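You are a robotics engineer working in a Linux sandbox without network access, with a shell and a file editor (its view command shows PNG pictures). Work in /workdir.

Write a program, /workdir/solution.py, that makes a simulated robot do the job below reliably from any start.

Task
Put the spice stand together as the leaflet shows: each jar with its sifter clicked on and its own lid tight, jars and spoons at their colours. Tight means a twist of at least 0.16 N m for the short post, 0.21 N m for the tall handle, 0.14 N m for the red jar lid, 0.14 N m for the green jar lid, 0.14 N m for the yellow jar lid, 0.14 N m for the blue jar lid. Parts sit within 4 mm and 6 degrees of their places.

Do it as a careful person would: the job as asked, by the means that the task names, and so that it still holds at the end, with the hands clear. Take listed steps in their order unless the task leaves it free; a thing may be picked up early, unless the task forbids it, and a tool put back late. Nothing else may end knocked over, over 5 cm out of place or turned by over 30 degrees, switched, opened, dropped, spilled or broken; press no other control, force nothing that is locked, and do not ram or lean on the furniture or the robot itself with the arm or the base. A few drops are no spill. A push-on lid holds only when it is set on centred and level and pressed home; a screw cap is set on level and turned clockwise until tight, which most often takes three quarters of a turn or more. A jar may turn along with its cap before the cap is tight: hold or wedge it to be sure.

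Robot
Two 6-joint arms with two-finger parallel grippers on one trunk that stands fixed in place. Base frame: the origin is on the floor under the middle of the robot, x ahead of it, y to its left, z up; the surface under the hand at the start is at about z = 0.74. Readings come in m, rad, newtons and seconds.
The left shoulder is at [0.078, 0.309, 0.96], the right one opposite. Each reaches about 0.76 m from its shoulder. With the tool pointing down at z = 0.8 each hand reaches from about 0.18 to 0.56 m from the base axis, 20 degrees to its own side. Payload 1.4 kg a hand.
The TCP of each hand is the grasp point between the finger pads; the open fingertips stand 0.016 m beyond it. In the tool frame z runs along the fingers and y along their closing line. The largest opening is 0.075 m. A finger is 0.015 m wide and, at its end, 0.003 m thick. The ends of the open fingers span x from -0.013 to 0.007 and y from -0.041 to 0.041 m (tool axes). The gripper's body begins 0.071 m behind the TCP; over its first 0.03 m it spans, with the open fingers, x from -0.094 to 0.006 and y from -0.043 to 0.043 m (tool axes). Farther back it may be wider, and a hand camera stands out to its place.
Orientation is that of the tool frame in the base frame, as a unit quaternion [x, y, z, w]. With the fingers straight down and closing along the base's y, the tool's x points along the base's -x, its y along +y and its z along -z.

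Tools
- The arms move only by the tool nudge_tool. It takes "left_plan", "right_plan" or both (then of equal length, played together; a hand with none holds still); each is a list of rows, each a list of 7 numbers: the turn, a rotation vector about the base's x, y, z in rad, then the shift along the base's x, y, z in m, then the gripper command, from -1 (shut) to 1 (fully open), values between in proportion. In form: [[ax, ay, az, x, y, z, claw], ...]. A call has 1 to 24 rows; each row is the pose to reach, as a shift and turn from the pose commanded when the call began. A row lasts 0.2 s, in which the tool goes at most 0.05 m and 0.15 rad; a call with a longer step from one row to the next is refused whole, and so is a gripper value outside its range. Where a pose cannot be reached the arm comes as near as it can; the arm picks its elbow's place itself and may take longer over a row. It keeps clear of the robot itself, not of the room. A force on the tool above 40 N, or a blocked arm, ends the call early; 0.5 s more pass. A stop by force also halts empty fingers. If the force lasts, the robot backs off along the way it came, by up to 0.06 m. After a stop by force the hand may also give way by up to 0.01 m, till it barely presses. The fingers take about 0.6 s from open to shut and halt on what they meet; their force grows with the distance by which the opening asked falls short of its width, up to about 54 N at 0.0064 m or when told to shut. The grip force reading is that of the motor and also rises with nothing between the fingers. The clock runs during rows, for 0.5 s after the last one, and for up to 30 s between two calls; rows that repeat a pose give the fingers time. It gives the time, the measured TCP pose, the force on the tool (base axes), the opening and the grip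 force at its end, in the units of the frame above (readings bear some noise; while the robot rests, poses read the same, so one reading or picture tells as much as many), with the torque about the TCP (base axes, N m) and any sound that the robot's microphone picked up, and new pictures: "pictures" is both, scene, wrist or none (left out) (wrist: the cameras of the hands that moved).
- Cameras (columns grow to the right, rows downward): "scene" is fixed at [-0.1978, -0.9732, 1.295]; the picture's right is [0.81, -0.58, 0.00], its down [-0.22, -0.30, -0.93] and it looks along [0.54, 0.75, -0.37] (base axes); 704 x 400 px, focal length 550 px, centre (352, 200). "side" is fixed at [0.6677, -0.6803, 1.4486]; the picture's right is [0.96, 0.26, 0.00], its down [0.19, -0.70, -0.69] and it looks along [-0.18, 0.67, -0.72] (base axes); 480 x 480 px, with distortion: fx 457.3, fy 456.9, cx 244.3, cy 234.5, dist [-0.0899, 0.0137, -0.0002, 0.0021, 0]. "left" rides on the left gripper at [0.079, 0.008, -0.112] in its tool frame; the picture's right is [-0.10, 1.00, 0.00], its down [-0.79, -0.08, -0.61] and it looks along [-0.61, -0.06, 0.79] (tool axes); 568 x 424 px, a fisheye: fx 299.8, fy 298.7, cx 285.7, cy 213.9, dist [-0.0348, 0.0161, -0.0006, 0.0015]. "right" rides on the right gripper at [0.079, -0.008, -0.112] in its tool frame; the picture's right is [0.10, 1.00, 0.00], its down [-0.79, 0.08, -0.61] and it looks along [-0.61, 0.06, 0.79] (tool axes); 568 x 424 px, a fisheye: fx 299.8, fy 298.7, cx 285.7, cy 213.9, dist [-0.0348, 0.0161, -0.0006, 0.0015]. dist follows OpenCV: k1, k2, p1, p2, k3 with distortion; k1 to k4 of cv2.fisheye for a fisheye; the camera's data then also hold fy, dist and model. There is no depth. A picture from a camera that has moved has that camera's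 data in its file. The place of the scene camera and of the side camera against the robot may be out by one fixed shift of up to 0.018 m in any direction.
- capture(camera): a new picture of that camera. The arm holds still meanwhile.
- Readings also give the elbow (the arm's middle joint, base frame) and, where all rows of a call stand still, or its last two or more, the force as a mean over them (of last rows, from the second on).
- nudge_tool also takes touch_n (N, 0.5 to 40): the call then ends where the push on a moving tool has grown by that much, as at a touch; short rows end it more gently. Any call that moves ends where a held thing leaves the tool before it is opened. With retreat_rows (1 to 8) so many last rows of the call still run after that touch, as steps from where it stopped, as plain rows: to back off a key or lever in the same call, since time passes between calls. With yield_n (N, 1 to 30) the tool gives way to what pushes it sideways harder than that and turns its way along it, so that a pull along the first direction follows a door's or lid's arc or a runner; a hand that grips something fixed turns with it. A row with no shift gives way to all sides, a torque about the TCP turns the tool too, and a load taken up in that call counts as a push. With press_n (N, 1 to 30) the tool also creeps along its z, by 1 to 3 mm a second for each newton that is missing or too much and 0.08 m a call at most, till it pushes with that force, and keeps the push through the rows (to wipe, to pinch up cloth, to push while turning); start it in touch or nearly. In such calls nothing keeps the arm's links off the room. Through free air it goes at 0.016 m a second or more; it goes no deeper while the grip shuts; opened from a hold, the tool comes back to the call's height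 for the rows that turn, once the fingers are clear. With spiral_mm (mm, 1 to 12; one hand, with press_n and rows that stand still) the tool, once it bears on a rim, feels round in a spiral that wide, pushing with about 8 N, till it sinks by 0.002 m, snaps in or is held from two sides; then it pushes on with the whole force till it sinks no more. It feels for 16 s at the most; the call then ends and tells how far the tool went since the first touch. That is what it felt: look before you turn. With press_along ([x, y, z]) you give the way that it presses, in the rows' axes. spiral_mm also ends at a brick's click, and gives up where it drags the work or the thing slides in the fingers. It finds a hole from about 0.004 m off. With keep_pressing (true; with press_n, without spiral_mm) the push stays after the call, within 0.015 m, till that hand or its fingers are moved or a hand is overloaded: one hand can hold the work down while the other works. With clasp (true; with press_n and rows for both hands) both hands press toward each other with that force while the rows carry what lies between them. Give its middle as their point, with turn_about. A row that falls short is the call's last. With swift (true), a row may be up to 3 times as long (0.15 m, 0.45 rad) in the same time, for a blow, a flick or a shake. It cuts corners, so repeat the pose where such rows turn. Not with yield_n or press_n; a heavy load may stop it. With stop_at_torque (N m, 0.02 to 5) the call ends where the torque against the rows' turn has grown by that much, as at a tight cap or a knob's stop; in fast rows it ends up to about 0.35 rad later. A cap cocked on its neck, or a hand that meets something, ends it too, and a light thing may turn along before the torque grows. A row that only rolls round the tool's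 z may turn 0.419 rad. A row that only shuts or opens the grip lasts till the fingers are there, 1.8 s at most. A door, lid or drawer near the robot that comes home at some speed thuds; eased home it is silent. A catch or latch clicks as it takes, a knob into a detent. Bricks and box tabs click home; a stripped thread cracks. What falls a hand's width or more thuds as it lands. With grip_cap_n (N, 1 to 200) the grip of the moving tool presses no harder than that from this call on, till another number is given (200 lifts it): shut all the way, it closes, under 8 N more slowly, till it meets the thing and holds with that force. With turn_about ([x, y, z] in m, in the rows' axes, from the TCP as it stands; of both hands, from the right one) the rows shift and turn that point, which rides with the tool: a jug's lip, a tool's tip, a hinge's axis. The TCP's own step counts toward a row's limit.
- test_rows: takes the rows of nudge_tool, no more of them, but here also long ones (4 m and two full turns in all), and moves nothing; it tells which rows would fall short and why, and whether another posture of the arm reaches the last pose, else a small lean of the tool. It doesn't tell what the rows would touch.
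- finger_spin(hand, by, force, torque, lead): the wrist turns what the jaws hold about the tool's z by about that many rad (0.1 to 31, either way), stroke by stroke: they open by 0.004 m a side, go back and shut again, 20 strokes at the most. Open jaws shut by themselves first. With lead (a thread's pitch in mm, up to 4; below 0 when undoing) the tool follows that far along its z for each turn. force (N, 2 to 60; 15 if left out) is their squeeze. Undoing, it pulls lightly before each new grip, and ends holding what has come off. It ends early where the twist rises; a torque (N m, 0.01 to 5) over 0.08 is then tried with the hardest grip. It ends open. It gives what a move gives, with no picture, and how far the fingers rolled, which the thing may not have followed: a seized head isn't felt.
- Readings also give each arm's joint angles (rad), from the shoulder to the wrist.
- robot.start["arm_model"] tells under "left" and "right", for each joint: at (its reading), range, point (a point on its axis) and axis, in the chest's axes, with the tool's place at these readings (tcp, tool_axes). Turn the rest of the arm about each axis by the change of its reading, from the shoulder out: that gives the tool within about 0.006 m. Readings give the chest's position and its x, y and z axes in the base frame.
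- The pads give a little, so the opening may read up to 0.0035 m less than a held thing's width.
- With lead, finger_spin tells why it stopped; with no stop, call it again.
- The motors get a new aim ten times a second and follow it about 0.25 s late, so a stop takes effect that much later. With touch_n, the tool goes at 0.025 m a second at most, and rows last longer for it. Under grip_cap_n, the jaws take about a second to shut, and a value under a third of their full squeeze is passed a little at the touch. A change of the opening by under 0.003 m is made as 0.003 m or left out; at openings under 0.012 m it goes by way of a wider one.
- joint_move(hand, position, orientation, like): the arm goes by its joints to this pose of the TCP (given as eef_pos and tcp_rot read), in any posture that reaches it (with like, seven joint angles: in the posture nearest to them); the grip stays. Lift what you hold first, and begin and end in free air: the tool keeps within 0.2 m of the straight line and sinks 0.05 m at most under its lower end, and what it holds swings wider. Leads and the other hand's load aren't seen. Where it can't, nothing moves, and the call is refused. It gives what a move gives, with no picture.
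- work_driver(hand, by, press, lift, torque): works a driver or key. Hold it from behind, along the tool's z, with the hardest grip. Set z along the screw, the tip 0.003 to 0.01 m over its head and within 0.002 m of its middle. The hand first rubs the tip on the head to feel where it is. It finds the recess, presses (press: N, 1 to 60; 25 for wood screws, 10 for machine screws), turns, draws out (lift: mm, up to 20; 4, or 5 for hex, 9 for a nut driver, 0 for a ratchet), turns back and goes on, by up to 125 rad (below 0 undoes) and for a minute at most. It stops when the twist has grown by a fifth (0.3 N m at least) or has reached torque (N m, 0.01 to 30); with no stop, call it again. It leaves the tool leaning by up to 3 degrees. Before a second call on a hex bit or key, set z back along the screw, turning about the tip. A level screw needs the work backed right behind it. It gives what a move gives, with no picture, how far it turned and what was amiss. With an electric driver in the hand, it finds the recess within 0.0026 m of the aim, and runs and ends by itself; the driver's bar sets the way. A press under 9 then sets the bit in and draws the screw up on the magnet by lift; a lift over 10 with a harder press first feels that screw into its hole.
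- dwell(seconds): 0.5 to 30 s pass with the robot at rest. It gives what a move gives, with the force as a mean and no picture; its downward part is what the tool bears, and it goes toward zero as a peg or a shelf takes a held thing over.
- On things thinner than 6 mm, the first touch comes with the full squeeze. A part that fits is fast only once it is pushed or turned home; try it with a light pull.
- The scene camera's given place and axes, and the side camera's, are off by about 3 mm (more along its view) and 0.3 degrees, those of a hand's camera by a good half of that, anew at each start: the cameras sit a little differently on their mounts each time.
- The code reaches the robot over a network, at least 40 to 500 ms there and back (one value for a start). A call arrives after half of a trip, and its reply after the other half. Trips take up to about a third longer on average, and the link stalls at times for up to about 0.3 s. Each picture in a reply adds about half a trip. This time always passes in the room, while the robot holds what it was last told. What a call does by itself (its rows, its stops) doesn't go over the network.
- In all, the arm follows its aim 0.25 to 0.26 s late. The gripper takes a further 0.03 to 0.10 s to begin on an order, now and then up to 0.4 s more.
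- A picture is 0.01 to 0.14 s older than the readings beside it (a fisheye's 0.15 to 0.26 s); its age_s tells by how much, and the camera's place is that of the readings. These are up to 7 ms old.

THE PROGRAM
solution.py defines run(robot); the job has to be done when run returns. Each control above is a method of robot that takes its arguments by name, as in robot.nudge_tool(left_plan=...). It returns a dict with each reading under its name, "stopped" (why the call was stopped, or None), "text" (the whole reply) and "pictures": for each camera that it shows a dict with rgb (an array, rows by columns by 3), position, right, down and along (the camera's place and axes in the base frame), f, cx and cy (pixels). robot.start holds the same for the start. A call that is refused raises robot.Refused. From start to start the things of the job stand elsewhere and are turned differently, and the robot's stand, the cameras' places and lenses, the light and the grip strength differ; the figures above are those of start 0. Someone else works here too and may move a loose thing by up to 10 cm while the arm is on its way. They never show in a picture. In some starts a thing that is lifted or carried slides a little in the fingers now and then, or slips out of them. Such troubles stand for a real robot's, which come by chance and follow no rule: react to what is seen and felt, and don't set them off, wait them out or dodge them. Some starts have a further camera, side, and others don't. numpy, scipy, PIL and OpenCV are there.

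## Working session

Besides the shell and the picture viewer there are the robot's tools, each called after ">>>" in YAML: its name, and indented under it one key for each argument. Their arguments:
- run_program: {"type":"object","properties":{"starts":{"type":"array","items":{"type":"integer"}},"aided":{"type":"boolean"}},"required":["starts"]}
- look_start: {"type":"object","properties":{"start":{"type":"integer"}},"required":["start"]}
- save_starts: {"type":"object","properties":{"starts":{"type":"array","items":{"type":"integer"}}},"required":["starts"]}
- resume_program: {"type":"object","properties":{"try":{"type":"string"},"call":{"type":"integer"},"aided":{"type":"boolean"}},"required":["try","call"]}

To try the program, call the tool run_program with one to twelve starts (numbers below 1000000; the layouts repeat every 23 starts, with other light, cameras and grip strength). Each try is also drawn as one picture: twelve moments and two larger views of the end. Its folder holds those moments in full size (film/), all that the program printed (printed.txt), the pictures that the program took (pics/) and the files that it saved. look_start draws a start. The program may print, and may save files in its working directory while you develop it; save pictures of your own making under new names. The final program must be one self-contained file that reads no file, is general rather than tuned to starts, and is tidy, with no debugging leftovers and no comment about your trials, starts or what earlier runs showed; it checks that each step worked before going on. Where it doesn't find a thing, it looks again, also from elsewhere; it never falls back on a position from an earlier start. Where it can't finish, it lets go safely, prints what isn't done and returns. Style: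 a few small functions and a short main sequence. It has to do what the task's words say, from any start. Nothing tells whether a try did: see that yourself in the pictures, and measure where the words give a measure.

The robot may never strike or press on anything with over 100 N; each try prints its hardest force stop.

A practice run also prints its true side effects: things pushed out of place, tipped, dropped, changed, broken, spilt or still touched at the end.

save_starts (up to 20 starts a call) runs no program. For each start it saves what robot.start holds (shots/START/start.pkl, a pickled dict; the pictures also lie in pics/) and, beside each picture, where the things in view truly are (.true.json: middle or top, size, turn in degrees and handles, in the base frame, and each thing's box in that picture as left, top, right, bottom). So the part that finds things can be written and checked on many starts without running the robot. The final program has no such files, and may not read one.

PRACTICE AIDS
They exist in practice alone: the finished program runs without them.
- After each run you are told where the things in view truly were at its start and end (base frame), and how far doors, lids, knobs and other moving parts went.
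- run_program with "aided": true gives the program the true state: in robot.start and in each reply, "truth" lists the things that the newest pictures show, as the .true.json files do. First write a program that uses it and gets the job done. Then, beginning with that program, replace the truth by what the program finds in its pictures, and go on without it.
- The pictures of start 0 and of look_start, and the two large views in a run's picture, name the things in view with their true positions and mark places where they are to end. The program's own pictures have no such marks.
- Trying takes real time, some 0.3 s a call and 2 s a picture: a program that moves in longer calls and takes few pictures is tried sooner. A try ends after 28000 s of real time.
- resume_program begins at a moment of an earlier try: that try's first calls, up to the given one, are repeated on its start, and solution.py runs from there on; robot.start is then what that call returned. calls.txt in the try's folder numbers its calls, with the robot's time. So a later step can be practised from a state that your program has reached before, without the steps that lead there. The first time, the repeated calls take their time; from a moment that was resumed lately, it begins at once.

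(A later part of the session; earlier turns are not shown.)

```bash
cd /workdir && ls && wc -l src/*.py && cat src/a_geometry.py src/b_parts.py
```

```text
build.py
dev
pics
runs
shots
solution.py
src
src_036
src_040
src_041
src_046
src_047
src_053
start0
tools_truth.py
   141 src/a_geometry.py
   233 src/b_parts.py
   164 src/c_vision.py
   322 src/d_scene.py
   153 src/e_arm.py
   495 src/f_plan.py
   353 src/g_hands.py
   409 src/h_job.py
  2270 total
"""Puts the spice stand together: post, plate, handle, jars, sifters, lids, spoons."""
from collections import namedtuple
from functools import cache

import cv2
import numpy as np
from scipy.spatial import ConvexHull
from scipy.spatial.transform import Rotation

# ---------------------------------------------------------------- geometry

X, Y, Z = np.eye(3)
TABLE = 0.74
MM = 0.001


def norm(v):
    return np.linalg.norm(v, axis=-1)


def unit(v):
    return v / np.maximum(norm(v), 1e-12)[..., None]


def turn(v):
    v = np.asarray(v, float)
    return Rotation.from_rotvec(v.reshape(-1, 3)).as_matrix().reshape(v.shape[:-1] + (3, 3))


def rotvec(R):
    return Rotation.from_matrix(R[..., :3, :3]).as_rotvec()


def frame(R=np.eye(3), p=np.zeros(3)):
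    T = np.zeros(np.broadcast_shapes(np.shape(R)[:-2], np.shape(p)[:-1]) + (4, 4))
    T[..., :3, :3], T[..., :3, 3], T[..., 3, 3] = R, p, 1
    return T


def about(axis, angle):
    return frame(turn(np.multiply.outer(angle, axis)))


def shift(p):
    return frame(p=p)


def twist(v):
    return frame(turn(v[:3]), v[3:6])


def inv(T):
    return np.linalg.inv(T)


def apply(T, points):
    return points @ np.swapaxes(T[..., :3, :3], -1, -2) + (T[:3, 3] if T.ndim == 2 else T[..., None, :3, 3])


def polar(radius, angle):
    return np.stack([radius * np.cos(angle), radius * np.sin(angle), 0 * radius * angle], -1)


def circle(n):
    return np.arange(n) * 2 * np.pi / n


def adjoint(T):
    """Maps a small turn and shift in the frame T to the same motion in the base frame."""
    R = T[:3, :3]
    return np.block([[R, np.zeros((3, 3))], [np.cross(T[:3, 3], R.T).T, R]])


def tool_pose(p, yaw=0.0, pitch=0.0, roll=0.0):
    """The tool at p, leaning by pitch from straight down toward the heading yaw."""
    return shift(p) @ about(Z, yaw) @ about(Y, np.pi - pitch) @ about(Z, roll)


# ---------------------------------------------------------------- kinematics

LIMITS = np.array([[-2.58, 3.01], [-1.53, 2.05], [0.035, 3.05], [-1.535, 1.535], [0.035, 3.10], [-2.06, 2.06]])


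def shoulder(side):
    return np.array([0.06, 0.3 * side, 0.96])


def links(side, q):
    """The frames of the six joints and of the tool, for one or many sets of joint angles."""
    steps = [shift(shoulder(side)) @ about(Z, -side * q[..., 0]),
             shift(0.02 * X) @ about(Y, q[..., 1]),
             shift(0.264 * Z) @ about(Y, q[..., 2] - np.pi / 2),
             shift([0.245, 0, 0.06]) @ about(Y, q[..., 3] - np.pi / 2),
             shift(-0.074 * Z) @ about(X, side * (q[..., 4] - np.pi / 2)),
             about(Z, side * q[..., 5]),
             about(Y, np.pi) @ shift([0.044, 0, 0.1663])]
    for k in range(1, 7):
        steps[k] = steps[k - 1] @ steps[k]
    return steps


def fk(side, q):
    return links(side, q)[-1]


def screws(side, q):
    """The motion (turn, then shift of the base origin) that each joint gives the tool."""
    chain = links(side, q)
    axes = np.stack([T[..., :3, :3] @ axis for T, axis in zip(chain, (-side * Z, Y, Y, Y, side * X, side * Z))], -1)
    return np.concatenate([axes, np.cross(np.stack([T[..., :3, 3] for T in chain[:6]], -1), axes, axis=-2)], -2)


def jacobian(side, q, point):
    S = screws(side, q)
    return S[..., 3:, :] + np.cross(S[..., :3, :], point[..., None], axis=-2)


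def margin(q):
    """How far (rad) the joints keep from their limits."""
    return np.minimum(q - LIMITS[:, 0], LIMITS[:, 1] - q).min(-1)


def ik(side, T):
    """Joint angles for one or many tool poses, and how far (rad) they keep from any limit."""
    x, z = T[..., :3, 0], T[..., :3, 2]
    hub = T[..., :3, 3] - 0.044 * x - 0.1663 * z - shoulder(side)
    heading = np.arctan2(hub[..., 1], hub[..., 0])
    out, across = polar(1, heading), polar(1, heading + np.pi / 2)
    pitch = np.arctan2((z * out).sum(-1), -z[..., 2])
    swing = np.arcsin(np.clip((z * across).sum(-1), -1, 1))
    unrolled = -np.cos(pitch)[..., None] * out - np.sin(pitch)[..., None] * Z
    roll = np.arctan2((np.cross(unrolled, x) * z).sum(-1), (unrolled * x).sum(-1))
    r = norm(hub[..., :2]) - 0.02 - 0.074 * np.sin(pitch)
    h = hub[..., 2] + 0.074 * np.cos(pitch)
    upper, fore, crook = 0.264, np.hypot(0.245, 0.06), np.arctan2(0.06, 0.245)
    stretch = (r * r + h * h - upper ** 2 - fore ** 2) / (2 * upper * fore)
    bend = np.arccos(np.clip(stretch, -1, 1))
    lift = np.arctan2(r, h) - np.arctan2(fore * np.sin(bend), upper + fore * np.cos(bend))
    q = np.stack([-side * heading, lift, bend + crook, np.pi - pitch - lift - bend - crook,
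                  np.pi / 2 + side * swing, -side * roll], -1)
    return q, np.minimum(margin(q), np.where(stretch < 1, 0.4 * bend, 1 - stretch))


# ---------------------------------------------------------------- the parts

COLOURS = ("green", "yellow", "blue", "red")
SHADES = COLOURS + ("white", "wood", "lit", "steel")
BASE_TOP, POST_TOP, PLATE_TOP, JAR_TOP = 16 * MM, 40 * MM, 8 * MM, 91 * MM
SIFTER_FOOT, LID_FOOT = 85 * MM, 75 * MM
HOLE_RADIUS = 24.5 * MM
HOLES = dict(zip(COLOURS, polar(50 * MM, circle(4) + np.pi / 4)))
SOCKETS = dict(zip(COLOURS, polar(67 * MM, circle(4))))
SPOONS = {"green": (105, 14.5), "yellow": (100, 12), "blue": (96, 9.5), "red": (112, 18)}   # length, bowl's radius


def profiles(kind, colour):
    """A part as turned solids: where each stands, and its corners as (radius, height, shade of the next face)."""
    here = np.eye(4)
    if kind == "base":
        return [(here, [(0, 0, None), (81.8, 0, None), (81.8, 16, "white"), (0, 16, None)]),
                (here, [(3.9, 16, "steel"), (3.9, 28, "steel"), (0, 28, None)])]
    if kind == "stand":
        return [(here, [(0, 0, None), (91, 0, "white"), (91, 122, "white"), (20, 122, None), (20, 165, None)])]
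    if kind == "post":
        return [(here, [(0, 0, "steel"), (4.2, 0, "wood"), (13.4, 0, "wood"), (13.4, 40, "wood"), (0, 40, None)]),
                (here, [(3.9, 40, "steel"), (3.9, 60, "steel"), (0, 60, None)])]
    if kind == "handle":
        corners = [(4.2, 0), (11, 0), (11, 14), (7.5, 27), (7.3, 65), (15, 77), (15, 91), (11, 97), (0, 97)]
        return [(here, [(0, 0, "steel")] + [(r, z, "wood") for r, z in corners])]
    if kind == "plate":
        solids = [(here, [(0, 0, None), (81.7, 0, "white"), (81.7, 8, "white"), (0, 8, None)])]
        for c in COLOURS:
            solids += [(shift(HOLES[c]), [(31, 8, None), (30, 8, c), (25.3, 8, None), (24.5, 8, None)]),
                       (shift(SOCKETS[c]), [(11, 8, None), (9.7, 8, c), (9.7, 22, c), (0, 22, None)])]
        return solids
    if kind == "jar":
        spice = "lit" if colour == "blue" else colour
        return [(here, [(23, 0, None), (23, 19, "glass"), (23, 70, "glass"), (18, 78, "glass"), (18, 91, None)]),
                (here, [(23, 19, colour), (23, 25.2, "lit"), (23, 49.9, colour), (23, 60.1, None), (23, 61, None)]),
                (here, [(21.3, 61, spice), (21.3, 68.7, spice), (13.7, 76, spice), (13.7, 80.8, spice),
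                        (0, 80.8, None)])]
    if kind == "spoon":
        length, r = SPOONS[colour]
        bowl = [(r * np.sin(a), -r * np.cos(a), colour) for a in np.linspace(0, np.pi / 2, 4)] + [(0, 0, None)]
        return [(here, [(0, 0, colour), (5.25, 0, colour), (5.25, 68, colour), (4, 77, None)]),
                (shift([4.5 * MM, 0, (length - r) * MM]) @ about(Y, np.pi / 2), bowl)]
    r, h, shade = (18.5, 8.7, "white") if kind == "sifter" else (22.9, 20.6, colour)
    return [(here, [(0, 0, shade), (r, 0, shade), (r, h, shade), (0, h, None)])]


class Shape:
    """The edges that a part can show, and the cylinders that it fills."""

    def __init__(self, kind, colour):
        rims, flanks, rods = [], [], []
        for T, corners in profiles(kind, colour):
            rz = np.array([c[:2] for c in corners], float) * MM
            run = unit(np.diff(rz, axis=0))
            normal = run[:, ::-1] * [1, -1]
            for k, (_, _, shade) in enumerate(corners[:-1]):
                (r0, z0), (r1, z1) = rz[k], rz[k + 1]
                if z1 > z0:
                    rods.append([*apply(T, z0 * Z), *T[:3, 2], z1 - z0, max(r0, r1), min(r0, r1) * (shade != "glass")])
                if shade not in SHADES:
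                    continue
                count = int(np.ceil((z1 - z0) / (4 * MM)))
                for r, z in rz[k] + np.outer(np.arange(count) + 0.5, rz[k + 1] - rz[k]) / max(count, 1):
                    flanks += [[*apply(T, z * Z), *T[:3, 2], r, *normal[k], s, SHADES.index(shade)] for s in (1, -1)]
                for end, other in ((k, k - 1), (k + 1, k + 1)):
                    if rz[end, 0] == 0 or not 0 <= other < len(run):
                        continue
                    inward = run[k] * (k - other)
                    painted = shade not in ("lit", corners[other][2])
                    if painted or inward @ normal[other] < 0:
                        out = polar(1, circle(max(12, int(rz[end, 0] / (0.7 * MM))))) @ T[:3, :3].T
                        P, own, next_to, into = (out * a + T[:3, 2] * b for a, b in
                                                 (rz[end], normal[k], normal[other], inward))
                        rims.append(np.c_[P + T[:3, 3], np.cross(out, T[:3, 2]), into,
                                          np.full(len(out), SHADES.index(shade)), own, next_to,
                                          np.full(len(out), painted)])
        self.rims, self.flanks, self.rods = np.vstack(rims), np.array(flanks), np.array(rods)
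        self.skin = np.vstack([apply(T, polar(r * MM, circle(max(6, int(r / 3)))) + z * MM * Z)
                               for T, corners in profiles(kind, colour) for r, z, _ in corners if r])

    def outline(self, eye):
        """Rows of point, tangent, inward direction and shade for the edges that face this eye."""
        sight = unit(eye - self.rims[:, :3])
        own, other = (sight * self.rims[:, 10:13]).sum(1), (sight * self.rims[:, 13:16]).sum(1)
        rims = self.rims[(own > 0.12) & ((other < 0) | (self.rims[:, 16] > 0)), :10]
        centre, axis = self.flanks[:, :3], self.flanks[:, 3:6]
        r, nr, nz, sign, shade = self.flanks[:, 6:].T[..., None]
        height = ((eye - centre) * axis).sum(1)[:, None]
        toward = eye - centre - height * axis
        cos = (r - nz / nr * height) / np.maximum(norm(toward), 1e-6)[:, None]
        out = unit(toward) * cos + np.cross(axis, unit(toward)) * sign * np.sqrt(np.maximum(1 - cos ** 2, 0))
        flanks = np.c_[centre + r * out, nr * axis - nz * out, -nr * out - nz * axis, shade]
        return np.vstack([rims, flanks[np.abs(cos[:, 0]) < 0.9]])


class Part:
    """One thing of the job. Its frame has z along its axis and the origin at its foot."""

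    def __init__(self, kind, colour=None):
        self.kind, self.colour = kind, colour
        self.name = f"{colour} {kind}" if colour else kind
        self.shape = Shape(kind, colour)
        rods = self.shape.rods
        ends = np.vstack([rods[:, :3], rods[:, :3] + rods[:, 3:6] * rods[:, 6:7]])
        self.height = SPOONS[colour][0] * MM if kind == "spoon" else ends[:, 2].max()
        self.radius = rods[:, 7].max()
        self.reach = norm(self.shape.skin - self.height / 2 * Z).max()
        self.round, self.long = kind not in ("plate", "spoon"), kind in ("post", "handle", "spoon")
        self.parent, self.local, self.slot = None, np.eye(4), None
        self.holder, self.seat = None, None
        self.lost, self.seated, self.done, self.evidence = True, False, False, 0

    @property
    def found(self):
        return not self.lost and getattr(self.parent, "found", True)

    @property
    def vague(self):
        return not self.seated and (self.lost or self.evidence < 0.42)

    @property
    def wooden(self):
        return self.kind in ("post", "handle")

    @property
    def socketed(self):
        """Whether it is a spoon that was last known to be in its socket."""
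        return self.kind == "spoon" and self.parent is self.holder

    @property
    def loose(self):
        return not self.seated and self.kind not in ("base", "plate", "stand")

    @property
    def pose(self):
        return self.parent.pose @ self.local

    @property
    def middle(self):
        return apply(self.pose, self.height / 2 * Z)

    @property
    def lying(self):
        return self.pose[2, 2] < 0.7

    @property
    def place(self):
        return self.holder.pose @ self.seat

    @property
    def skew(self):
        """The angle by which a spoon has to turn in its socket for its bowl to open outward."""
        return np.angle(complex(*self.seat[:2, 3]) / complex(*self.local[:2, 0]))

    def spins(self, pose):
        """Whether the part can be put there however it is turned about its axis."""
        return self.round or (self.kind == "spoon" and pose[2, 2] > 0.7)

    def rest(self, lying):
        """Its pose when it rests on a surface with its middle over the origin."""
        if not lying:
            return np.eye(4)
        if self.kind == "spoon":
            length, r = SPOONS[self.colour]
            foot, slope = 5 * MM, (r - 9.5) / (length - r)
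        else:
            foot, slope = {"post": (13.5 * MM, 0), "handle": (11 * MM, 0.052), "jar": (23 * MM, 0)}[self.kind]
        return shift([self.height / 2, 0, foot]) @ about(Y, slope - np.pi / 2)

    def attitudes(self):
        """The rests in which to look for it: the one in which it is laid out and, later, one after a fall."""
        if self.kind == "plate":
            heights = [BASE_TOP + POST_TOP] if self.seated else [12 * MM] + [0] * bool(self.parent)
            return [shift(height * Z) for height in heights]
        topples = self.parent and (self.wooden or self.kind == "jar")
        return [self.rest(self.long)] + ([self.rest(not self.long)] if topples else [])

    def rods(self, pose=None):
        pose = self.pose if pose is None else pose
        rods = self.shape.rods
        return np.c_[apply(pose, rods[:, :3]), rods[:, 3:6] @ pose[:3, :3].T, rods[:, 6:]]

    def distance(self, points):
        """How far the points keep from this part."""
        local = apply(inv(self.pose), points)
        nearest = np.full(points.shape[:-1], np.inf)
        for k, rod in enumerate(self.shape.rods):
            along = (local - rod[:3]) @ rod[3:6]
            side = np.sqrt(np.maximum(((local - rod[:3]) ** 2).sum(-1) - along ** 2, 0)) - rod[7]
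            if self.kind == "plate" and k == 0:
                side = np.maximum(side, HOLE_RADIUS - norm(np.abs(local[..., :2]) - HOLES["green"][:2]))
            end = np.abs(along - rod[6] / 2) - rod[6] / 2
            outside = np.hypot(np.maximum(side, 0), np.maximum(end, 0))
            nearest = np.minimum(nearest, outside + np.minimum(np.maximum(side, end), 0))
        return nearest


# ---------------------------------------------------------------- the hand

def finger_balls():
    """One finger as balls (x, y, z, radius), its pad lying in the plane y = 0."""
    levels, width, thick = (-62, -52, -45, -35, -20, 0, 16), (102, 102, 78, 57, 39, 20, 6), (26, 26, 20, 16, 10, 6, 3)
    balls = []
    for z in (14.5, 11, 6.5, 1, -6, -14, -23, -33, -44, -58):
        r, far = np.interp(z, levels, thick) / 2, np.interp(z, levels, width)
        balls += [(x, r, z, r) for x in np.linspace(6 - r, r - far, 3 if z > 5 else 4 if z > -10 else 5)]
    return np.array(balls) * MM


FINGER, EYE = finger_balls(), np.array([79, 0, -112]) * MM
BODY = np.array([(x, y, -78, 15) for x in (-6, -31, -57, -82) for y in (-31, 0, 31)]
                + [(-44, 0, z, 35) for z in (-108, -140)]) * MM


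def hand_balls(side, gap):
    """Fingers, body and, last, the camera on its stick, as balls in the tool frame, for one or many openings."""
    camera = [(x, 8 * side, -122, 7) for x in (0, 14, 28, 42, 56, 70)] + [(87, 9 * side, -122, 19)]
    balls = np.vstack([FINGER, FINGER * [1, -1, 1, 1], BODY, np.array(camera) * MM])
    travel = np.repeat([0.5, -0.5, 0], [len(FINGER), len(FINGER), len(BODY) + len(camera)])
    return balls + np.multiply.outer(gap, np.outer(travel, [0, 1, 0, 0]))


def arm_balls(side, q, gap):
    """Centres and radii of hand, wrist and forearm, with a margin that grows away from the TCP."""
    chain, hand = links(side, q), hand_balls(side, gap)
    elbow, wrist, knuckle = (chain[k][..., :3, 3] for k in (2, 3, 4))
    limb = np.stack([knuckle, wrist, 0.75 * wrist + 0.25 * elbow, (wrist + elbow) / 2], -2)
    shut = hand_balls(side, 0)
    radii = np.r_[shut[:, 3] + 0.03 * np.maximum(norm(shut[:, :3]) - 0.02, 0), np.full(4, 0.04)]
    return np.concatenate([apply(chain[6], hand[..., :3]), limb], -2), radii
```

```bash
cd /workdir && cat src/f_plan.py
```

```text
# ---------------------------------------------------------------- planning

SHELF_FRONT, SHELF_TOP = 0.16, 0.86      # the robot's own stand
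SKY = TABLE + JAR_TOP + 0.015            # over this height nothing that lies loose can be met
AROUND = (0, 15, 28, 36, 44, 53, 65, 77, 90, 105, 120, 131, 138, 145)
GRIPS = {   # places along the axis as (height, radius, cost), the tool's tilts, depths of the pads, grip force
    "base": ([(23, 3.9, 0)], (0, 15, 30, 42), (12,), 50),
    "post": ([(6, 13.5, 1.5), (13, 13.5, 0.3), (21, 13.5, 0), (30, 13.5, 0), (53, 3.9, 1.5)], AROUND, (15, 9, 3), 40),
    "handle": ([(7, 11, 1.5), (36, 7.4, 0.2), (46, 7.4, 0), (56, 7.3, 0), (84, 15, 1)], AROUND, (13, 8, 3), 40),
    "plate": ([(16, 9.7, 0)], (0, 12, 24, 36, 46), (11,), 45),
    "jar": ([(45, 23, 1), (64, 23, 0), (86, 18, 0.6)], (0, 12, 24, 35, 45, 55, 66, 78), (11, 6), 30),
    "sifter": ([(5, 18.5, 0)], (0, 10, 20, 30, 40, 48), (15.5, 13.5, 12), 25),
    "lid": ([(12, 22.9, 0)], (0, 10, 20, 30, 40, 48), (14, 11, 8), 35),
    "spoon": ([(58, 5.25, 0)], (48, 55, 62, 69, 76, 90), (15, 13, 11), 30),
    "press": ([(8.7, 0, 0)], (0, 10, 20, 30, 40), (16, 17, 18, 19), 40)}
SPINS = about(Z, circle(24))
PLAY = 5 * MM        # the least room beside each open finger
Grips = namedtuple("Grips", "tools widths costs points blind")
Move = namedtuple("Move", "arm part grip tool goal")
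Stroke = namedtuple("Stroke", "arm tool width span cost")
Fit = namedtuple("Fit", "mouth rest slack push spacing")    # mouth, rest: heights where a part enters and is let go
FITS = {kind: Fit(*np.multiply(sizes, [MM, MM, MM, 1, MM])) for kind, *sizes in (
    ("post", 12, 5, 4, 2, 0.55), ("plate", 20, 0, 5, 0.5, 0.8), ("handle", 12, 5, 4, 2, 0.6),
    ("jar", 48, 0, 6, 1.5, 1.1), ("sifter", 6, 1.5, 2, 1.5, 0.55), ("lid", 18.7, 5.5, 7, 1.5, 0.7),
    ("spoon", 62, 15, 10, 0.3, 0.85))}
PRESSES = {"post": 3, "handle": 3, "sifter": 30, "lid": 25}     # newtons downward while a part is worked


def blindness(part, tool, width):
    """The cost of seeing little of a tall part, above all of its lower half, when it is held so."""
    eye = apply(tool, EYE)
    points = part.shape.outline(eye)[:, :3]
    points = points[~hidden(points, eye, part.shape.rods) & ~screened(points, eye, tool, width)]
    lower = (points[:, 2] < part.height / 2).sum()
    return 0 if part.height < 0.05 else 3 * max(1 - lower / 20, 0) ** 2 if len(points) > 17 else np.inf


@cache
def grips(kind, colour, use=None):
    """The ways to hold a part: tool poses in its frame, by grip and by spin about the gripped axis."""
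    part, (places, tilts, depths, _) = Part(kind, colour), GRIPS[use or kind]
    part.parent = namedtuple("Origin", "pose")(np.eye(4))
    tilts = {*(-t for t in tilts), *(t for t in tilts if kind != "spoon" or t > 65)}    # or the fingers meet its bowl
    rows = []
    for centre in SOCKETS.values() if kind == "plate" else [np.zeros(3)]:
        for height, radius, cost in places:
            for tilt in sorted(tilts):
                for depth in depths:
                    point, width = centre + height * MM * Z, 2 * radius * MM
                    tools = shift(point) @ SPINS @ tool_pose(np.zeros(3), 0, tilt * DEG) @ shift(-depth * MM * Z)
                    balls = hand_balls(0, width)
                    gap = (part.distance(apply(tools, balls[:, :3])) - balls[:, 3]).min(1)
                    costs = np.where(gap > -0.4 * MM, cost + 0.004 * depth ** 2, np.inf)
                    if np.isfinite(costs).any():
                        rows.append((tools, width, costs, point, [blindness(part, tools[0], width)]))
    return Grips(*map(np.array, zip(*rows)))


@cache
def pinches(colour):
    """Tool poses, in a spoon's frame, that take its bowl from above by its depth or its width, and their openings."""
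    length, r = np.multiply(SPOONS[colour], MM)
    spin, tilt, depth = (a.ravel() for a in np.meshgrid(circle(4), np.arange(-3, 4) * 14 * DEG, [12.5, 15.5]))
    flat = np.abs(np.sin(spin)) > 0.5
    points = np.outer(np.where(flat, 4.5 * MM - r / 2, 3 * MM), X) + (length - r) * Z
    return tool_pose(points, spin, tilt) @ shift(np.outer(-depth * MM, Z)), np.where(flat, r, 2 * r)


def patch(parts):
    """The borders of the piece of table on which these parts lie."""
    points = np.vstack([apply(part.pose, part.shape.skin) for part in parts])[:, :2].astype(np.float32)
    return ConvexHull(cv2.approxPolyDP(cv2.convexHull(points), 0.004, True)[:, 0]).equations


def remoteness(points):
    """How far points lie from the nearer shoulder, seen from above."""
    return np.min([norm((points - shoulder(side))[..., :2]) for side in (1, -1)], 0)


def outside(borders, points):
    return points[..., :2] @ borders[:, :2].T + borders[:, 2]


def own_gap(side, centres, radii):
    """How far balls keep from the robot's shelf, the arm's mount and the other arm where it is parked."""
    shelf = np.maximum(centres[..., 0] - SHELF_FRONT, centres[..., 2] - SHELF_TOP)
    mount = np.maximum(norm((centres - shoulder(side))[..., :2]) - 0.06, centres[..., 2] - 1.0)
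    other = norm(centres - [0.22, -0.34 * side, 1.08]) - 0.135
    return (np.min([shelf, mount, other], 0) - radii).min(-1) - 0.005


def aim_gap(arm, q, opening, press=0):
    """The same for the pose that has to be commanded to get these joint angles and this push downward.
    The robot also stops where a joint stays too far behind its aim."""
    ahead = -press * GIVE * jacobian(arm.side, q, fk(arm.side, q)[..., :3, 3])[..., 2, :] if press else 0 * q
    q = q - arm.error[:6] + ahead
    return np.min([own_gap(arm.side, *arm_balls(arm.side, q, opening)) - 0.004 - 0.0002 * press,
                   margin(q) + 0.02, 0.34 - np.abs(ahead).max(-1)], 0)


class Planner:
    """Finds holds, free spots and ways that keep the arms clear of everything. Only the patch of table
    within the hull is known to be free."""

    def __init__(self, scene):
        self.scene, self.hull, self.taboo = scene, np.array([[0, 0, -1.0]]), []
        self.random, self.whim, self.ghosts = np.random.default_rng(0), 0, []

    def fixed_gap(self, arm, centres, radii):
        """How far balls keep from the table, from what may stand around the patch, and from the robot."""
        height, beyond = centres[..., 2] - self.scene.table.pose[2, 3], outside(self.hull, centres) - 0.025
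        slope = (height[..., None] - 1.7 * beyond) / 2
        around = np.where(self.hull[:, 0] > 0.35, slope, np.maximum(slope, height[..., None] - 0.045)).min(-1)
        room = np.minimum(np.where(beyond.max(-1) > 0, around, 1), height) - radii
        return np.minimum(room.min(-1), own_gap(arm.side, centres, radii))

    @staticmethod
    def part_gaps(parts, centres, radii):
        """How far balls keep from each of the parts, up to 25 mm."""
        gaps = np.full((*centres.shape[:-2], len(parts)), 0.025)
        low, high = centres.min(-2) - 0.07, centres.max(-2) + 0.07
        for k, part in enumerate(parts):
            close = ((low < part.middle + part.reach) & (high > part.middle - part.reach)).all(-1)
            points = centres[close]
            near = norm(points - part.middle) < part.reach + radii + 0.025
            gap = np.full(near.shape, np.inf)
            gap[near] = part.distance(points[near])
            gaps[close, k] = np.minimum((gap - radii).min(-1), 0.025)
        return gaps

    @staticmethod
    def balls(arm, q, opening):
        """Centres and radii of the arm and its load."""
        centres, radii = arm_balls(arm.side, q, opening)
        if not arm.load:
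            return centres, radii
        skin = apply(fk(arm.side, q) @ arm.load.local, arm.load.shape.skin)
        return np.concatenate([centres, skin], -2), np.r_[radii, np.zeros(skin.shape[-2])]

    def gap(self, arm, q, opening):
        """How far the arm and its load keep from everything."""
        centres, radii = self.balls(arm, q, opening)
        gaps = self.part_gaps([part for part in self.scene.known if part is not arm.load], centres, radii)
        return np.min([self.fixed_gap(arm, centres, radii), aim_gap(arm, q, opening), gaps.min(-1, initial=1)], 0)

    def depth(self, arm, q):
        """How far the arm or its load reaches down under the SKY."""
        centres, radii = self.balls(arm, q, OPEN)
        return np.maximum(SKY - (centres[..., 2] - radii).min(-1), 0)

    def shortfall(self, arm, tools, widths):
        """How far back from these tool poses the hand has to stay for its open fingers to clear the table."""
        tips = hand_balls(arm.side, widths + 2 * PLAY)[..., np.r_[0:3, len(FINGER):len(FINGER) + 3], :]
        low = (apply(tools, tips[..., :3])[..., 2] - tips[..., 3]).min(-1) - self.scene.table.pose[2, 3]
        return np.maximum(1 * MM - low, 0) / np.maximum(-tools[..., 2, 2], 0.2)

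    def rate(self, arm, part, tools, widths, rise, clearing=5, press=0, leeway=0):
        """The cost of having the hand on a part at these tool poses; each loose part in the way adds to it."""
        ways = np.stack([tools, tools @ shift(-0.025 * Z), tools @ shift(-0.06 * Z), shift(rise * Z) @ tools], 1)
        q, spare = ik(arm.side, ways)
        others = [other for other in self.scene.known if other is not part] + self.ghosts
        costs = np.full(len(tools), np.inf)
        ok = np.flatnonzero(spare.min(1) > 0.07 - 13 * leeway)
        ok = ok[self.fixed_gap(arm, *arm_balls(arm.side, q[ok, 0], widths[ok])) > -0.3 * MM - leeway]
        for way, force in ((0, 0), (2, 0), (0, press))[:3 if press else 2]:
            ok = ok[aim_gap(arm, q[ok, way], widths[ok] + 2 * PLAY * (not force), force) > -leeway]
        centres, radii = arm_balls(arm.side, q[ok], widths[ok, None] + 2 * PLAY)
        body = slice(2 * len(FINGER), None)
        fixed = self.fixed_gap(arm, centres[..., body, :], radii[body]).min(1)
        gaps = self.part_gaps(others, centres, radii).min(1)
        blocked = (gaps < 0.5 * MM - leeway) & np.array([other.loose for other in others], bool)
        least = np.minimum(fixed, np.where(blocked, 1, gaps).min(1, initial=1))
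        costs[ok] = (np.where(least > 0.5 * MM - leeway, 0, np.inf) + np.maximum(1 - least / 0.008, 0) ** 2
                     + np.where(blocked, clearing, 0).sum(1) + 6 * np.maximum(0.3 - spare[ok].min(1), 0)
                     + 0.8 * (1 + tools[ok, 2, 2]) + 3 * tools[ok, 2, 1] ** 2
                     + (self.shortfall(arm, tools[ok], widths[ok]) / (3 * MM)) ** 2)
        return costs

    def holds(self, part, pose, rise=0.03, clearing=5, use=None, press=0):
        """The cost of each arm, grip and spin on a part at this pose."""
        ways = grips(part.kind, part.colour, use)
        own = ways.costs
        if part.spins(pose) and part.parent is not part.holder:
            own = np.broadcast_to(own.min(1, keepdims=True), own.shape)
        costs = np.full((2, *own.shape), np.inf)
        grip, spin = np.nonzero(np.isfinite(own))
        for k, arm in enumerate(self.scene.arms):
            tools = pose @ ways.tools[grip, spin]
            costs[k, grip, spin] = self.rate(arm, part, tools, ways.widths[grip], rise, clearing, press)
        others = [other for other in self.scene.known if other is not part]
        skin = apply(pose, part.shape.skin)
        crowding = 1 - self.part_gaps(others, skin[None], np.zeros(len(skin))).min(initial=0.025) / 0.025
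        return costs + own / 2 + crowding + self.whim * self.random.random((2, len(own), 1))

    def stroke(self, part, use=None, spans=range(2, 16)):
        """The hold that best works a seated part, and the clockwise angle by which it can turn it at a time."""
        ways = grips(part.kind, part.colour, use)
        costs = self.holds(part, part.pose, 0.005, np.inf, use, PRESSES[part.kind]) + 8 * (1 + ways.tools[..., 2, 2])
        costs[:, ways.widths < ways.widths.max()] = np.inf
        worst = np.maximum.accumulate([np.roll(costs, step, 2) for step in range(16)])
        total = np.array([worst[span] + 20 / max(span, 1) for span in spans])
        span, k, grip, spin = np.unravel_index(total.argmin(), total.shape)
        arm = self.scene.arms[k]
        return Stroke(arm, ways.tools[grip, spin], ways.widths[grip], spans[span] * 15 * DEG, total.min())

    def swivel(self, part):
        """The hold that best turns a spoon outward in its socket, and the angle by which it can turn it."""
        tools, widths = pinches(part.colour)
        angles = np.linspace(0, part.skew, int(abs(part.skew) / (12 * DEG)) + 2)
        upright = shift(part.place[:3, 3]) @ about(Z, np.angle(complex(*part.pose[:2, 0])))
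        poses = ((upright @ about(Z, angles))[:, None] @ tools).reshape(-1, 4, 4)
        costs = np.array([self.rate(arm, part, poses, np.tile(widths, len(angles)), 0.005, np.inf, 0, MM)
                          for arm in self.scene.arms]).reshape(2, len(angles), -1)
        left = np.abs(angles - part.skew)[:, None]
        total = np.maximum.accumulate(costs, 1) + 3 * (left > 0) + 2 * left
        total += 4 * (1 + tools[:, 2, 2]) + 4.5 * (widths > widths.min())
        total[:, 0] = np.inf
        total += self.whim * self.random.random((2, 1, len(tools)))
        k, step, grip = np.unravel_index(total.argmin(), total.shape)
        return Stroke(self.scene.arms[k], tools[grip], widths[grip], angles[step], total.min())

    def facings(self):
        """The turns of the plate on its post that best let the hands work at all lids and sockets,
        even if it ends up turned a little more or less."""
        model = Planner(Scene(self.scene.arms))
        scene, model.hull, yaws, costs = model.scene, self.hull, circle(24)[:6], []
        scene.put(scene.base, self.scene.post.pose @ inv(scene.post.seat), self.scene.table, np.zeros(6))
        for yaw in yaws:
            scene.plate.seat = shift(POST_TOP * Z) @ about(Z, yaw)
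            for part in sum(scene.steps[:-1], []):
                scene.put(part, part.place, part.holder, np.zeros(6))
            works = [model.stroke(lid).cost for lid in scene.lids]
            works += [2 * model.holds(spoon, spoon.place @ shift(FITS["spoon"].rest * Z), 0.06, np.inf).min()
                      for spoon in scene.spoons]
            costs.append(np.minimum(works, 50).sum())
        return yaws[np.argsort(costs + 0.25 * (np.roll(costs, 1) + np.roll(costs, -1))), None] + circle(4)

    def hemmed(self, part, pose):
        """Whether no hand could take a part from here once the stand is built."""
        stand = Part("stand")
        stand.parent, self.ghosts = self.scene.base, [stand]
        cost = self.holds(part, pose).min()
        self.ghosts = []
        return cost == np.inf

    def room(self, part, avoid):
        """How far each point of the GRID keeps from the other parts, the circles to avoid and the patch's borders."""
        free = (outside(self.hull, GRID).max(-1) < 0.02).astype(np.uint8)
        for other in self.scene.known:
            if other is not part:
                cv2.fillConvexPoly(free, cv2.convexHull(cells(apply(other.pose, other.shape.skin))), 0)
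        for centre, radius in [*avoid, *self.taboo]:
            cv2.circle(free, cells(centre).tolist(), int(radius / CELL), 0, -1)
        return CELL * cv2.distanceTransform(free, cv2.DIST_L2, 5)

    def spots(self, part, avoid, count=5, turns=6):
        """Poses in which a part could wait on the table: the roomiest few for each way to stand or lie."""
        room, poses = np.minimum(self.room(part, avoid) - part.radius, 0.06), []
        awkward = 0.4 * np.maximum(np.abs(remoteness(GRID) - 0.4) - 0.06, 0)
        rests = [part.rest(False)] * (part.kind != "spoon")
        if part.long or part.lying:
            rests += [about(Z, yaw) @ part.rest(True) for yaw in circle(turns) + 0.2 + self.whim]
        for rest in rests:
            axis = apply(rest, np.outer(np.linspace(0, part.height, 5), Z))[:, :2]
            least = np.min([np.roll(room, steps, (0, 1)) for steps in np.rint(-axis / CELL).astype(int)], 0)
            merit = np.where(least > 0.01, least - awkward, -1)
            for _ in range(count):
                if merit.max() > -1:
                    point = GRID.reshape(-1, 3)[merit.argmax()]
                    merit[around(point, 0.06)] = -1
                    poses.append(self.scene.table.spot(point) @ rest)
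        return poses

    def route(self, part, goals, rise, avoid):
        """The cheapest chain of picks and set-downs that brings a part to one of the goals."""
        def node(pose, rise=0.03):
            costs = self.holds(part, pose, rise)
            puts = costs + ways.blind if pose[2, 2] > 0.7 else costs
            return pose, costs, puts.min(2, keepdims=True) if part.spins(pose) else puts

        def cost(chain):
            return sum(3 + (a[1] + b[2]).min() for a, b in zip(chain, chain[1:]))

        def cheapest(chains):
            return min(chains, key=cost)

        ways, moves = grips(part.kind, part.colour), []
        rolls = np.arange(3 if part.round and part.lying else 1) * 5 * DEG
        first = min(map(node, part.pose @ about(Z, rolls)), key=lambda start: start[1].min())
        ends = [node(goal, rise) for goal in goals]
        chain = cheapest([[first, end] for end in ends])
        for excess, count, turns in ((6.5, 5, 6), (20, 12, 12)):
            if cost(chain) > excess + first[1].min() + min(end[2].min() for end in ends):
                stops = [stop for stop in map(node, self.spots(part, avoid, count, turns)) if stop[1].min() < np.inf]
                tails = [cheapest([[stop, end] for end in ends]) for stop in stops]
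                tails += [cheapest([[stop, *tail] for tail in tails]) for stop in stops]
                chain = cheapest([chain] + [[first, *tail] for tail in tails])
        if not np.isfinite(cost(chain)):
            return []
        for a, b in zip(chain, chain[1:]):
            arm, grip, spin = np.unravel_index((a[1] + b[2]).argmin(), a[1].shape)
            last = b[1][arm, grip].argmin() if part.spins(b[0]) else spin
            tools = np.stack([a[0] @ ways.tools[grip, spin], b[0] @ ways.tools[grip, last]])
            moves.append((Move(self.scene.arms[arm], part, grip, inv(part.pose) @ tools[0], b[0]), tools))
        return moves

    def clearing(self, blocker, avoid, depth):
        """The next move that takes a part out of the way."""
        spots = self.spots(blocker, avoid, 4 if blocker.lying else 6) if depth < 2 else []
        spots = [spot for spot in spots if not self.hemmed(blocker, spot)] or spots
        return self.next_move(blocker, spots, 0.03, avoid, depth + 1) if spots else None

    def unblock(self, moves, rise, avoid, depth):
        """The first of these moves, or, where a part is in their way, the move that clears it."""
        base, blockers = self.scene.base, []
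        avoid = [*avoid, (base.middle, base.radius + 0.022)]
        for move, tools in moves:
            arm, part = move.arm, move.part
            others = [other for other in self.scene.known if other is not part and other.loose]
            width = 0 if move.grip is None else grips(part.kind, part.colour).widths[move.grip] + 2 * PLAY
            ways = [tools, shift(rise * Z) @ tools, tools @ shift(-0.025 * Z), tools @ shift(-0.06 * Z)]
            q = ik(arm.side, np.vstack(ways))[0]
            gaps = self.part_gaps(others, *arm_balls(arm.side, q, width)).min(0)
            blockers += [other for other, gap in zip(others, gaps) if gap < 0.5 * MM]
            centres, radii = arm_balls(arm.side, q, OPEN)
            avoid += [(c, r) for row in centres for c, r in zip(row, radii) if c[2] - r < SKY]
            avoid.append((apply(move.goal, part.height / 2 * Z), part.reach))
        return self.clearing(blockers[0], avoid, depth) if blockers else moves[0][0]

    def next_move(self, part, goals, rise, avoid=(), depth=0):
        """The first move on a part's way to one of the goals: its own, or that of a part in the way."""
        base = self.scene.base
        if moves := self.route(part, goals, rise, [*avoid, (base.middle, base.radius + 0.022)]):
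            return self.unblock(moves, rise, avoid, depth)
        return self.pull(part) if remoteness(part.middle) > 0.55 and part.kind not in ("jar", "plate") else None

    def berth(self):
        """The next move that brings the base within easy reach: its own, or that of a part in its way."""
        base, others = self.scene.base, [part for part in self.scene.known if part is not self.scene.base]
        points = GRID[::3, ::3].reshape(-1, 3)
        inside = outside(self.hull, points).max(-1) < -0.06
        points = points[inside & (remoteness(points) < 0.44) & (points[:, 0] > 0.375)]
        steps = (points - base.middle) * [1, 1, 0]
        lanes = base.middle + np.linspace(0, 1, 6)[:, None] * steps[:, None]
        skins = [apply(part.pose, part.shape.skin) for part in others]
        gaps = np.array([norm((lanes[:, :, None] - skin)[..., :2]).min(-1) for skin in skins])
        blocked = gaps.min(-1) < np.minimum(gaps[..., 0] - 0.004, base.radius + 0.022)
        costs = 25 * norm(steps) + [{"plate": 99, "jar": 1.5}.get(part.kind, 1) for part in others] @ blocked
        best = (costs + self.whim * self.random.random(len(costs))).argmin()
        avoid = [(point, base.radius + 0.025) for point in lanes[best]]
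        if blocked[:, best].any():
            moves = (self.clearing(others[k], avoid, 0) for k in np.flatnonzero(blocked[:, best]))
            return next(filter(None, moves), None)
        goal, ways = shift(steps[best]) @ base.pose, grips("base", None)
        costs = self.holds(base, base.pose, 0.005) + self.holds(base, goal, 0.005)
        k, grip, spin = np.unravel_index(costs.argmin(), costs.shape)
        move = Move(self.scene.arms[k], base, grip, ways.tools[grip, spin], goal)
        return self.unblock([(move, np.stack([base.pose, goal]) @ move.tool)], 0.005, avoid, 0)

    def pull(self, part):
        """A move that draws a far part nearer, with the shut fingertips bearing on its top."""
        yaw, pitch, roll = (a.ravel() * DEG for a in np.meshgrid(
            [-15, 0, 15], [35, 45, 55, 62, 67, 72], [-105, -90, -60, 0, 60, 90, 105]))
        height, radius, _ = np.array(min(GRIPS[part.kind][0], key=lambda place: place[2])) * MM
        top = apply(part.pose, height * Z) + radius * Z if part.lying else apply(part.pose, part.height * Z)
        best, least = None, np.inf
        for arm in self.scene.arms:
            back = unit((shoulder(arm.side) - part.middle) * [1, 1, 0])
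            spot = top + 0.003 * Z
            tools = tool_pose(spot, np.arctan2(-back[1], -back[0]) + yaw, pitch, roll) @ shift(-14.5 * MM * Z)
            ways = np.stack([tools, shift(0.015 * Z) @ tools, shift(0.05 * back) @ tools], 1)
            q, spare = ik(arm.side, ways)
            centres, radii = arm_balls(arm.side, q, 0)
            others = [other for other in self.scene.known if other is not part]
            blocked = self.part_gaps(others, centres, radii).min(1) < 0.003
            costs = (blocked @ [5 if other.loose else 99 for other in others] + 10 * np.maximum(0.2 - spare.min(1), 0)
                     + pitch + np.abs(yaw) + self.whim * self.random.random(len(yaw)))
            costs[(spare.min(1) < 0.02) | (self.fixed_gap(arm, centres, radii).min(1) < 0.002)] = np.inf
            if costs.min() < min(least, 99):
                k, least = costs.argmin(), costs.min()
                best = Move(arm, part, None, inv(part.pose) @ tools[k], shift(0.05 * back) @ part.pose), ways[k]
        return best and self.unblock([best], 0.015, [], 0)

    def vantages(self, part, count, arms=None):
        """Arms and tool poses that show a part closely, each from another side."""
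        yaw, pitch, roll, back = (a.ravel() for a in np.meshgrid(
            [-0.6, 0, 0.6], [0, 0.35, 0.7, 1.0], [-1.6, -0.8, 0, 0.8, 1.6], [0.09, 0.12, 0.15, 0.19, 0.23]))
        options = []
        for arm in arms or [arm for arm in self.scene.arms if not arm.load]:
            heading = np.arctan2(*(part.middle - shoulder(arm.side))[1::-1])
            tools = tool_pose(part.middle, heading + yaw, pitch, roll) @ shift(np.outer(-back, Z))
            q, spare = ik(arm.side, tools)
            q = q[spare > 0.12]
            for tool in fk(arm.side, q[(self.gap(arm, q, OPEN) > 0.02) & (self.depth(arm, q) == 0)]):
                eye = apply(tool, EYE)
                covered = hidden(apply(part.pose, part.shape.skin), eye, self.scene.rods(but=part)).mean()
                options.append([norm(eye - part.middle) / 0.08 + 6 * covered, unit(eye - part.middle), arm, tool])
        chosen = []
        while options and len(chosen) < count:
            _, sight, *place = min(options, key=lambda option: option[0])
            chosen.append(place)
            for option in options:
                option[0] += 4 * max(option[1] @ sight, 0) ** 2
        return chosen

    def descent(self, arm, tool):
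        """Heights over a pose from which to look on the way down: first from the SKY, then from the pose."""
        rises = np.arange(0.02, self.depth(arm, ik(arm.side, tool)[0]) + 0.015, 0.01)
        q, spare = ik(arm.side, shift(np.outer(rises, Z)) @ tool)
        clear = self.gap(arm, q, arm.gap if arm.load else arm.opening) > 0.008
        return [*rises[(spare > 0.07) & clear][-1:], 0]


class Way:
    """A way for an arm to the joint angles in end that leads over or round everything, and keeps a jar upright."""

    def __init__(self, planner, arm, end):
        self.planner, self.arm, self.ends = planner, arm, np.array([arm.joints, end])
        self.opening = arm.gap if arm.load else arm.opening
        self.jar = arm.load and arm.load.kind == "jar" and not arm.load.lying
        self.tools, self.rooms = fk(arm.side, self.ends), planner.gap(arm, self.ends, self.opening)
        self.limits = LIMITS.T + [[0.06, 0.06, 0.36, 0.06, 0.06, 0.06], [-0.06] * 6]
        self.clearance = 0.018

    def solve(self, tools):
        return np.clip(ik(self.arm.side, tools)[0], *self.limits)

    def tilts(self, tools):
        """The turns that would set the held jar upright."""
        axes = (tools @ self.arm.load.local)[..., :3, 2]
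        return unit(np.cross(axes, Z)) * np.arccos(np.minimum(axes[..., 2:], 1))

    def level(self, q):
        """The nearest joint angles that tilt the jar no more than it is tilted at the ends."""
        if not self.jar:
            return q
        tools = fk(self.arm.side, q)
        tilts = self.tilts(tools)
        excess = unit(tilts) * np.maximum(norm(tilts) - norm(self.tilts(self.tools)).max(), 0)[..., None]
        return self.solve(frame(turn(excess) @ tools[..., :3, :3], tools[..., :3, 3]))

    def leg(self, a, b):
        rows = int(stride(*fk(self.arm.side, np.array([a, b]))) / (0.55 if self.arm.load else 0.72) + 1)
        return np.vstack([a, self.level(np.linspace(a, b, 2 * rows + 1)[1:-1]), b])

    def free(self, *corners):
        """Whether the arm keeps its distance along these corners; near an end it keeps what it has there."""
        path = np.vstack([self.leg(a, b) for a, b in zip(corners, corners[1:])])
        tools = fk(self.arm.side, path)
        if self.jar and (norm(self.tilts(tools)).max() > norm(self.tilts(self.tools)).max() + 15 * DEG
                         or stride(tools[:-1], tools[1:]).max() > 1):
            return False
        gone = np.array([stride(end, tools) for end in self.tools])
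        needed = np.minimum(self.clearance, (self.rooms[:, None] + self.clearance / 3 * gone).min(0) - 0.002)
        return (self.planner.gap(self.arm, path, self.opening) >= needed).all()

    def hop(self):
        """The lowest free way that goes up, across and down, if need be by the arm's own side."""
        A, B = self.tools
        across = stride(shift((B - A)[2, 3] * Z) @ A, B) > 1
        ups, downs = np.array([0, 0.03, 0.06, 0.1, 0.15]) + across * self.planner.depth(self.arm, self.ends)[:, None]
        aside = tool_pose([0.33, 0.2 * self.arm.side, 1.04], -0.35 * self.arm.side, 0.3)
        for via in ([], [aside]):
            for up, down in sorted(((a, b) for a in ups for b in downs), key=sum):
                tools = [shift(up * Z) @ A] * int(up > 0) + via + [shift(down * Z) @ B] * int(down > 0)
                if self.free(*(corners := [self.ends[0], *map(self.solve, tools), self.ends[1]])):
                    return corners
        return None

    def wander(self):
        """Grows a tree of free legs from each end, till the two can be joined."""
        random, trees = self.planner.random, [[[q]] for q in self.ends]
        bounds = np.clip([self.ends.min(0) - 0.6, self.ends.max(0) + 0.6], *self.limits)
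        for k in range(800):
            aim, own = random.uniform(*bounds), k % 2
            branch = min(trees[own], key=lambda b: norm(b[-1] - aim))
            branch = [*branch, self.level(branch[-1] + random.uniform(0.08, 0.6) * unit(aim - branch[-1]))]
            if self.free(*branch[-2:]):
                trees[own].append(branch)
                mate = min(trees[1 - own], key=lambda b: norm(b[-1] - branch[-1]))
                if self.free(branch[-1], mate[-1]):
                    return self.shorten(mate + branch[::-1] if own else branch + mate[::-1])
        return None

    def shorten(self, corners):
        k = next((k for k in range(len(corners) - 1, 1, -1) if self.free(corners[0], corners[k])), 1)
        return corners[:1] + self.shorten(corners[k:]) if len(corners) > 1 else corners

    def path(self):
        for self.clearance, search in zip((0.018, 0.012, 0.015, 0.006), (self.hop, self.hop, self.wander, self.wander)):
            if corners := search():
                return np.vstack([self.leg(a, b)[::2] for a, b in zip(corners, corners[1:])])[1:]
        raise Trouble(f"no free way for the {self.arm.hand} arm")
```

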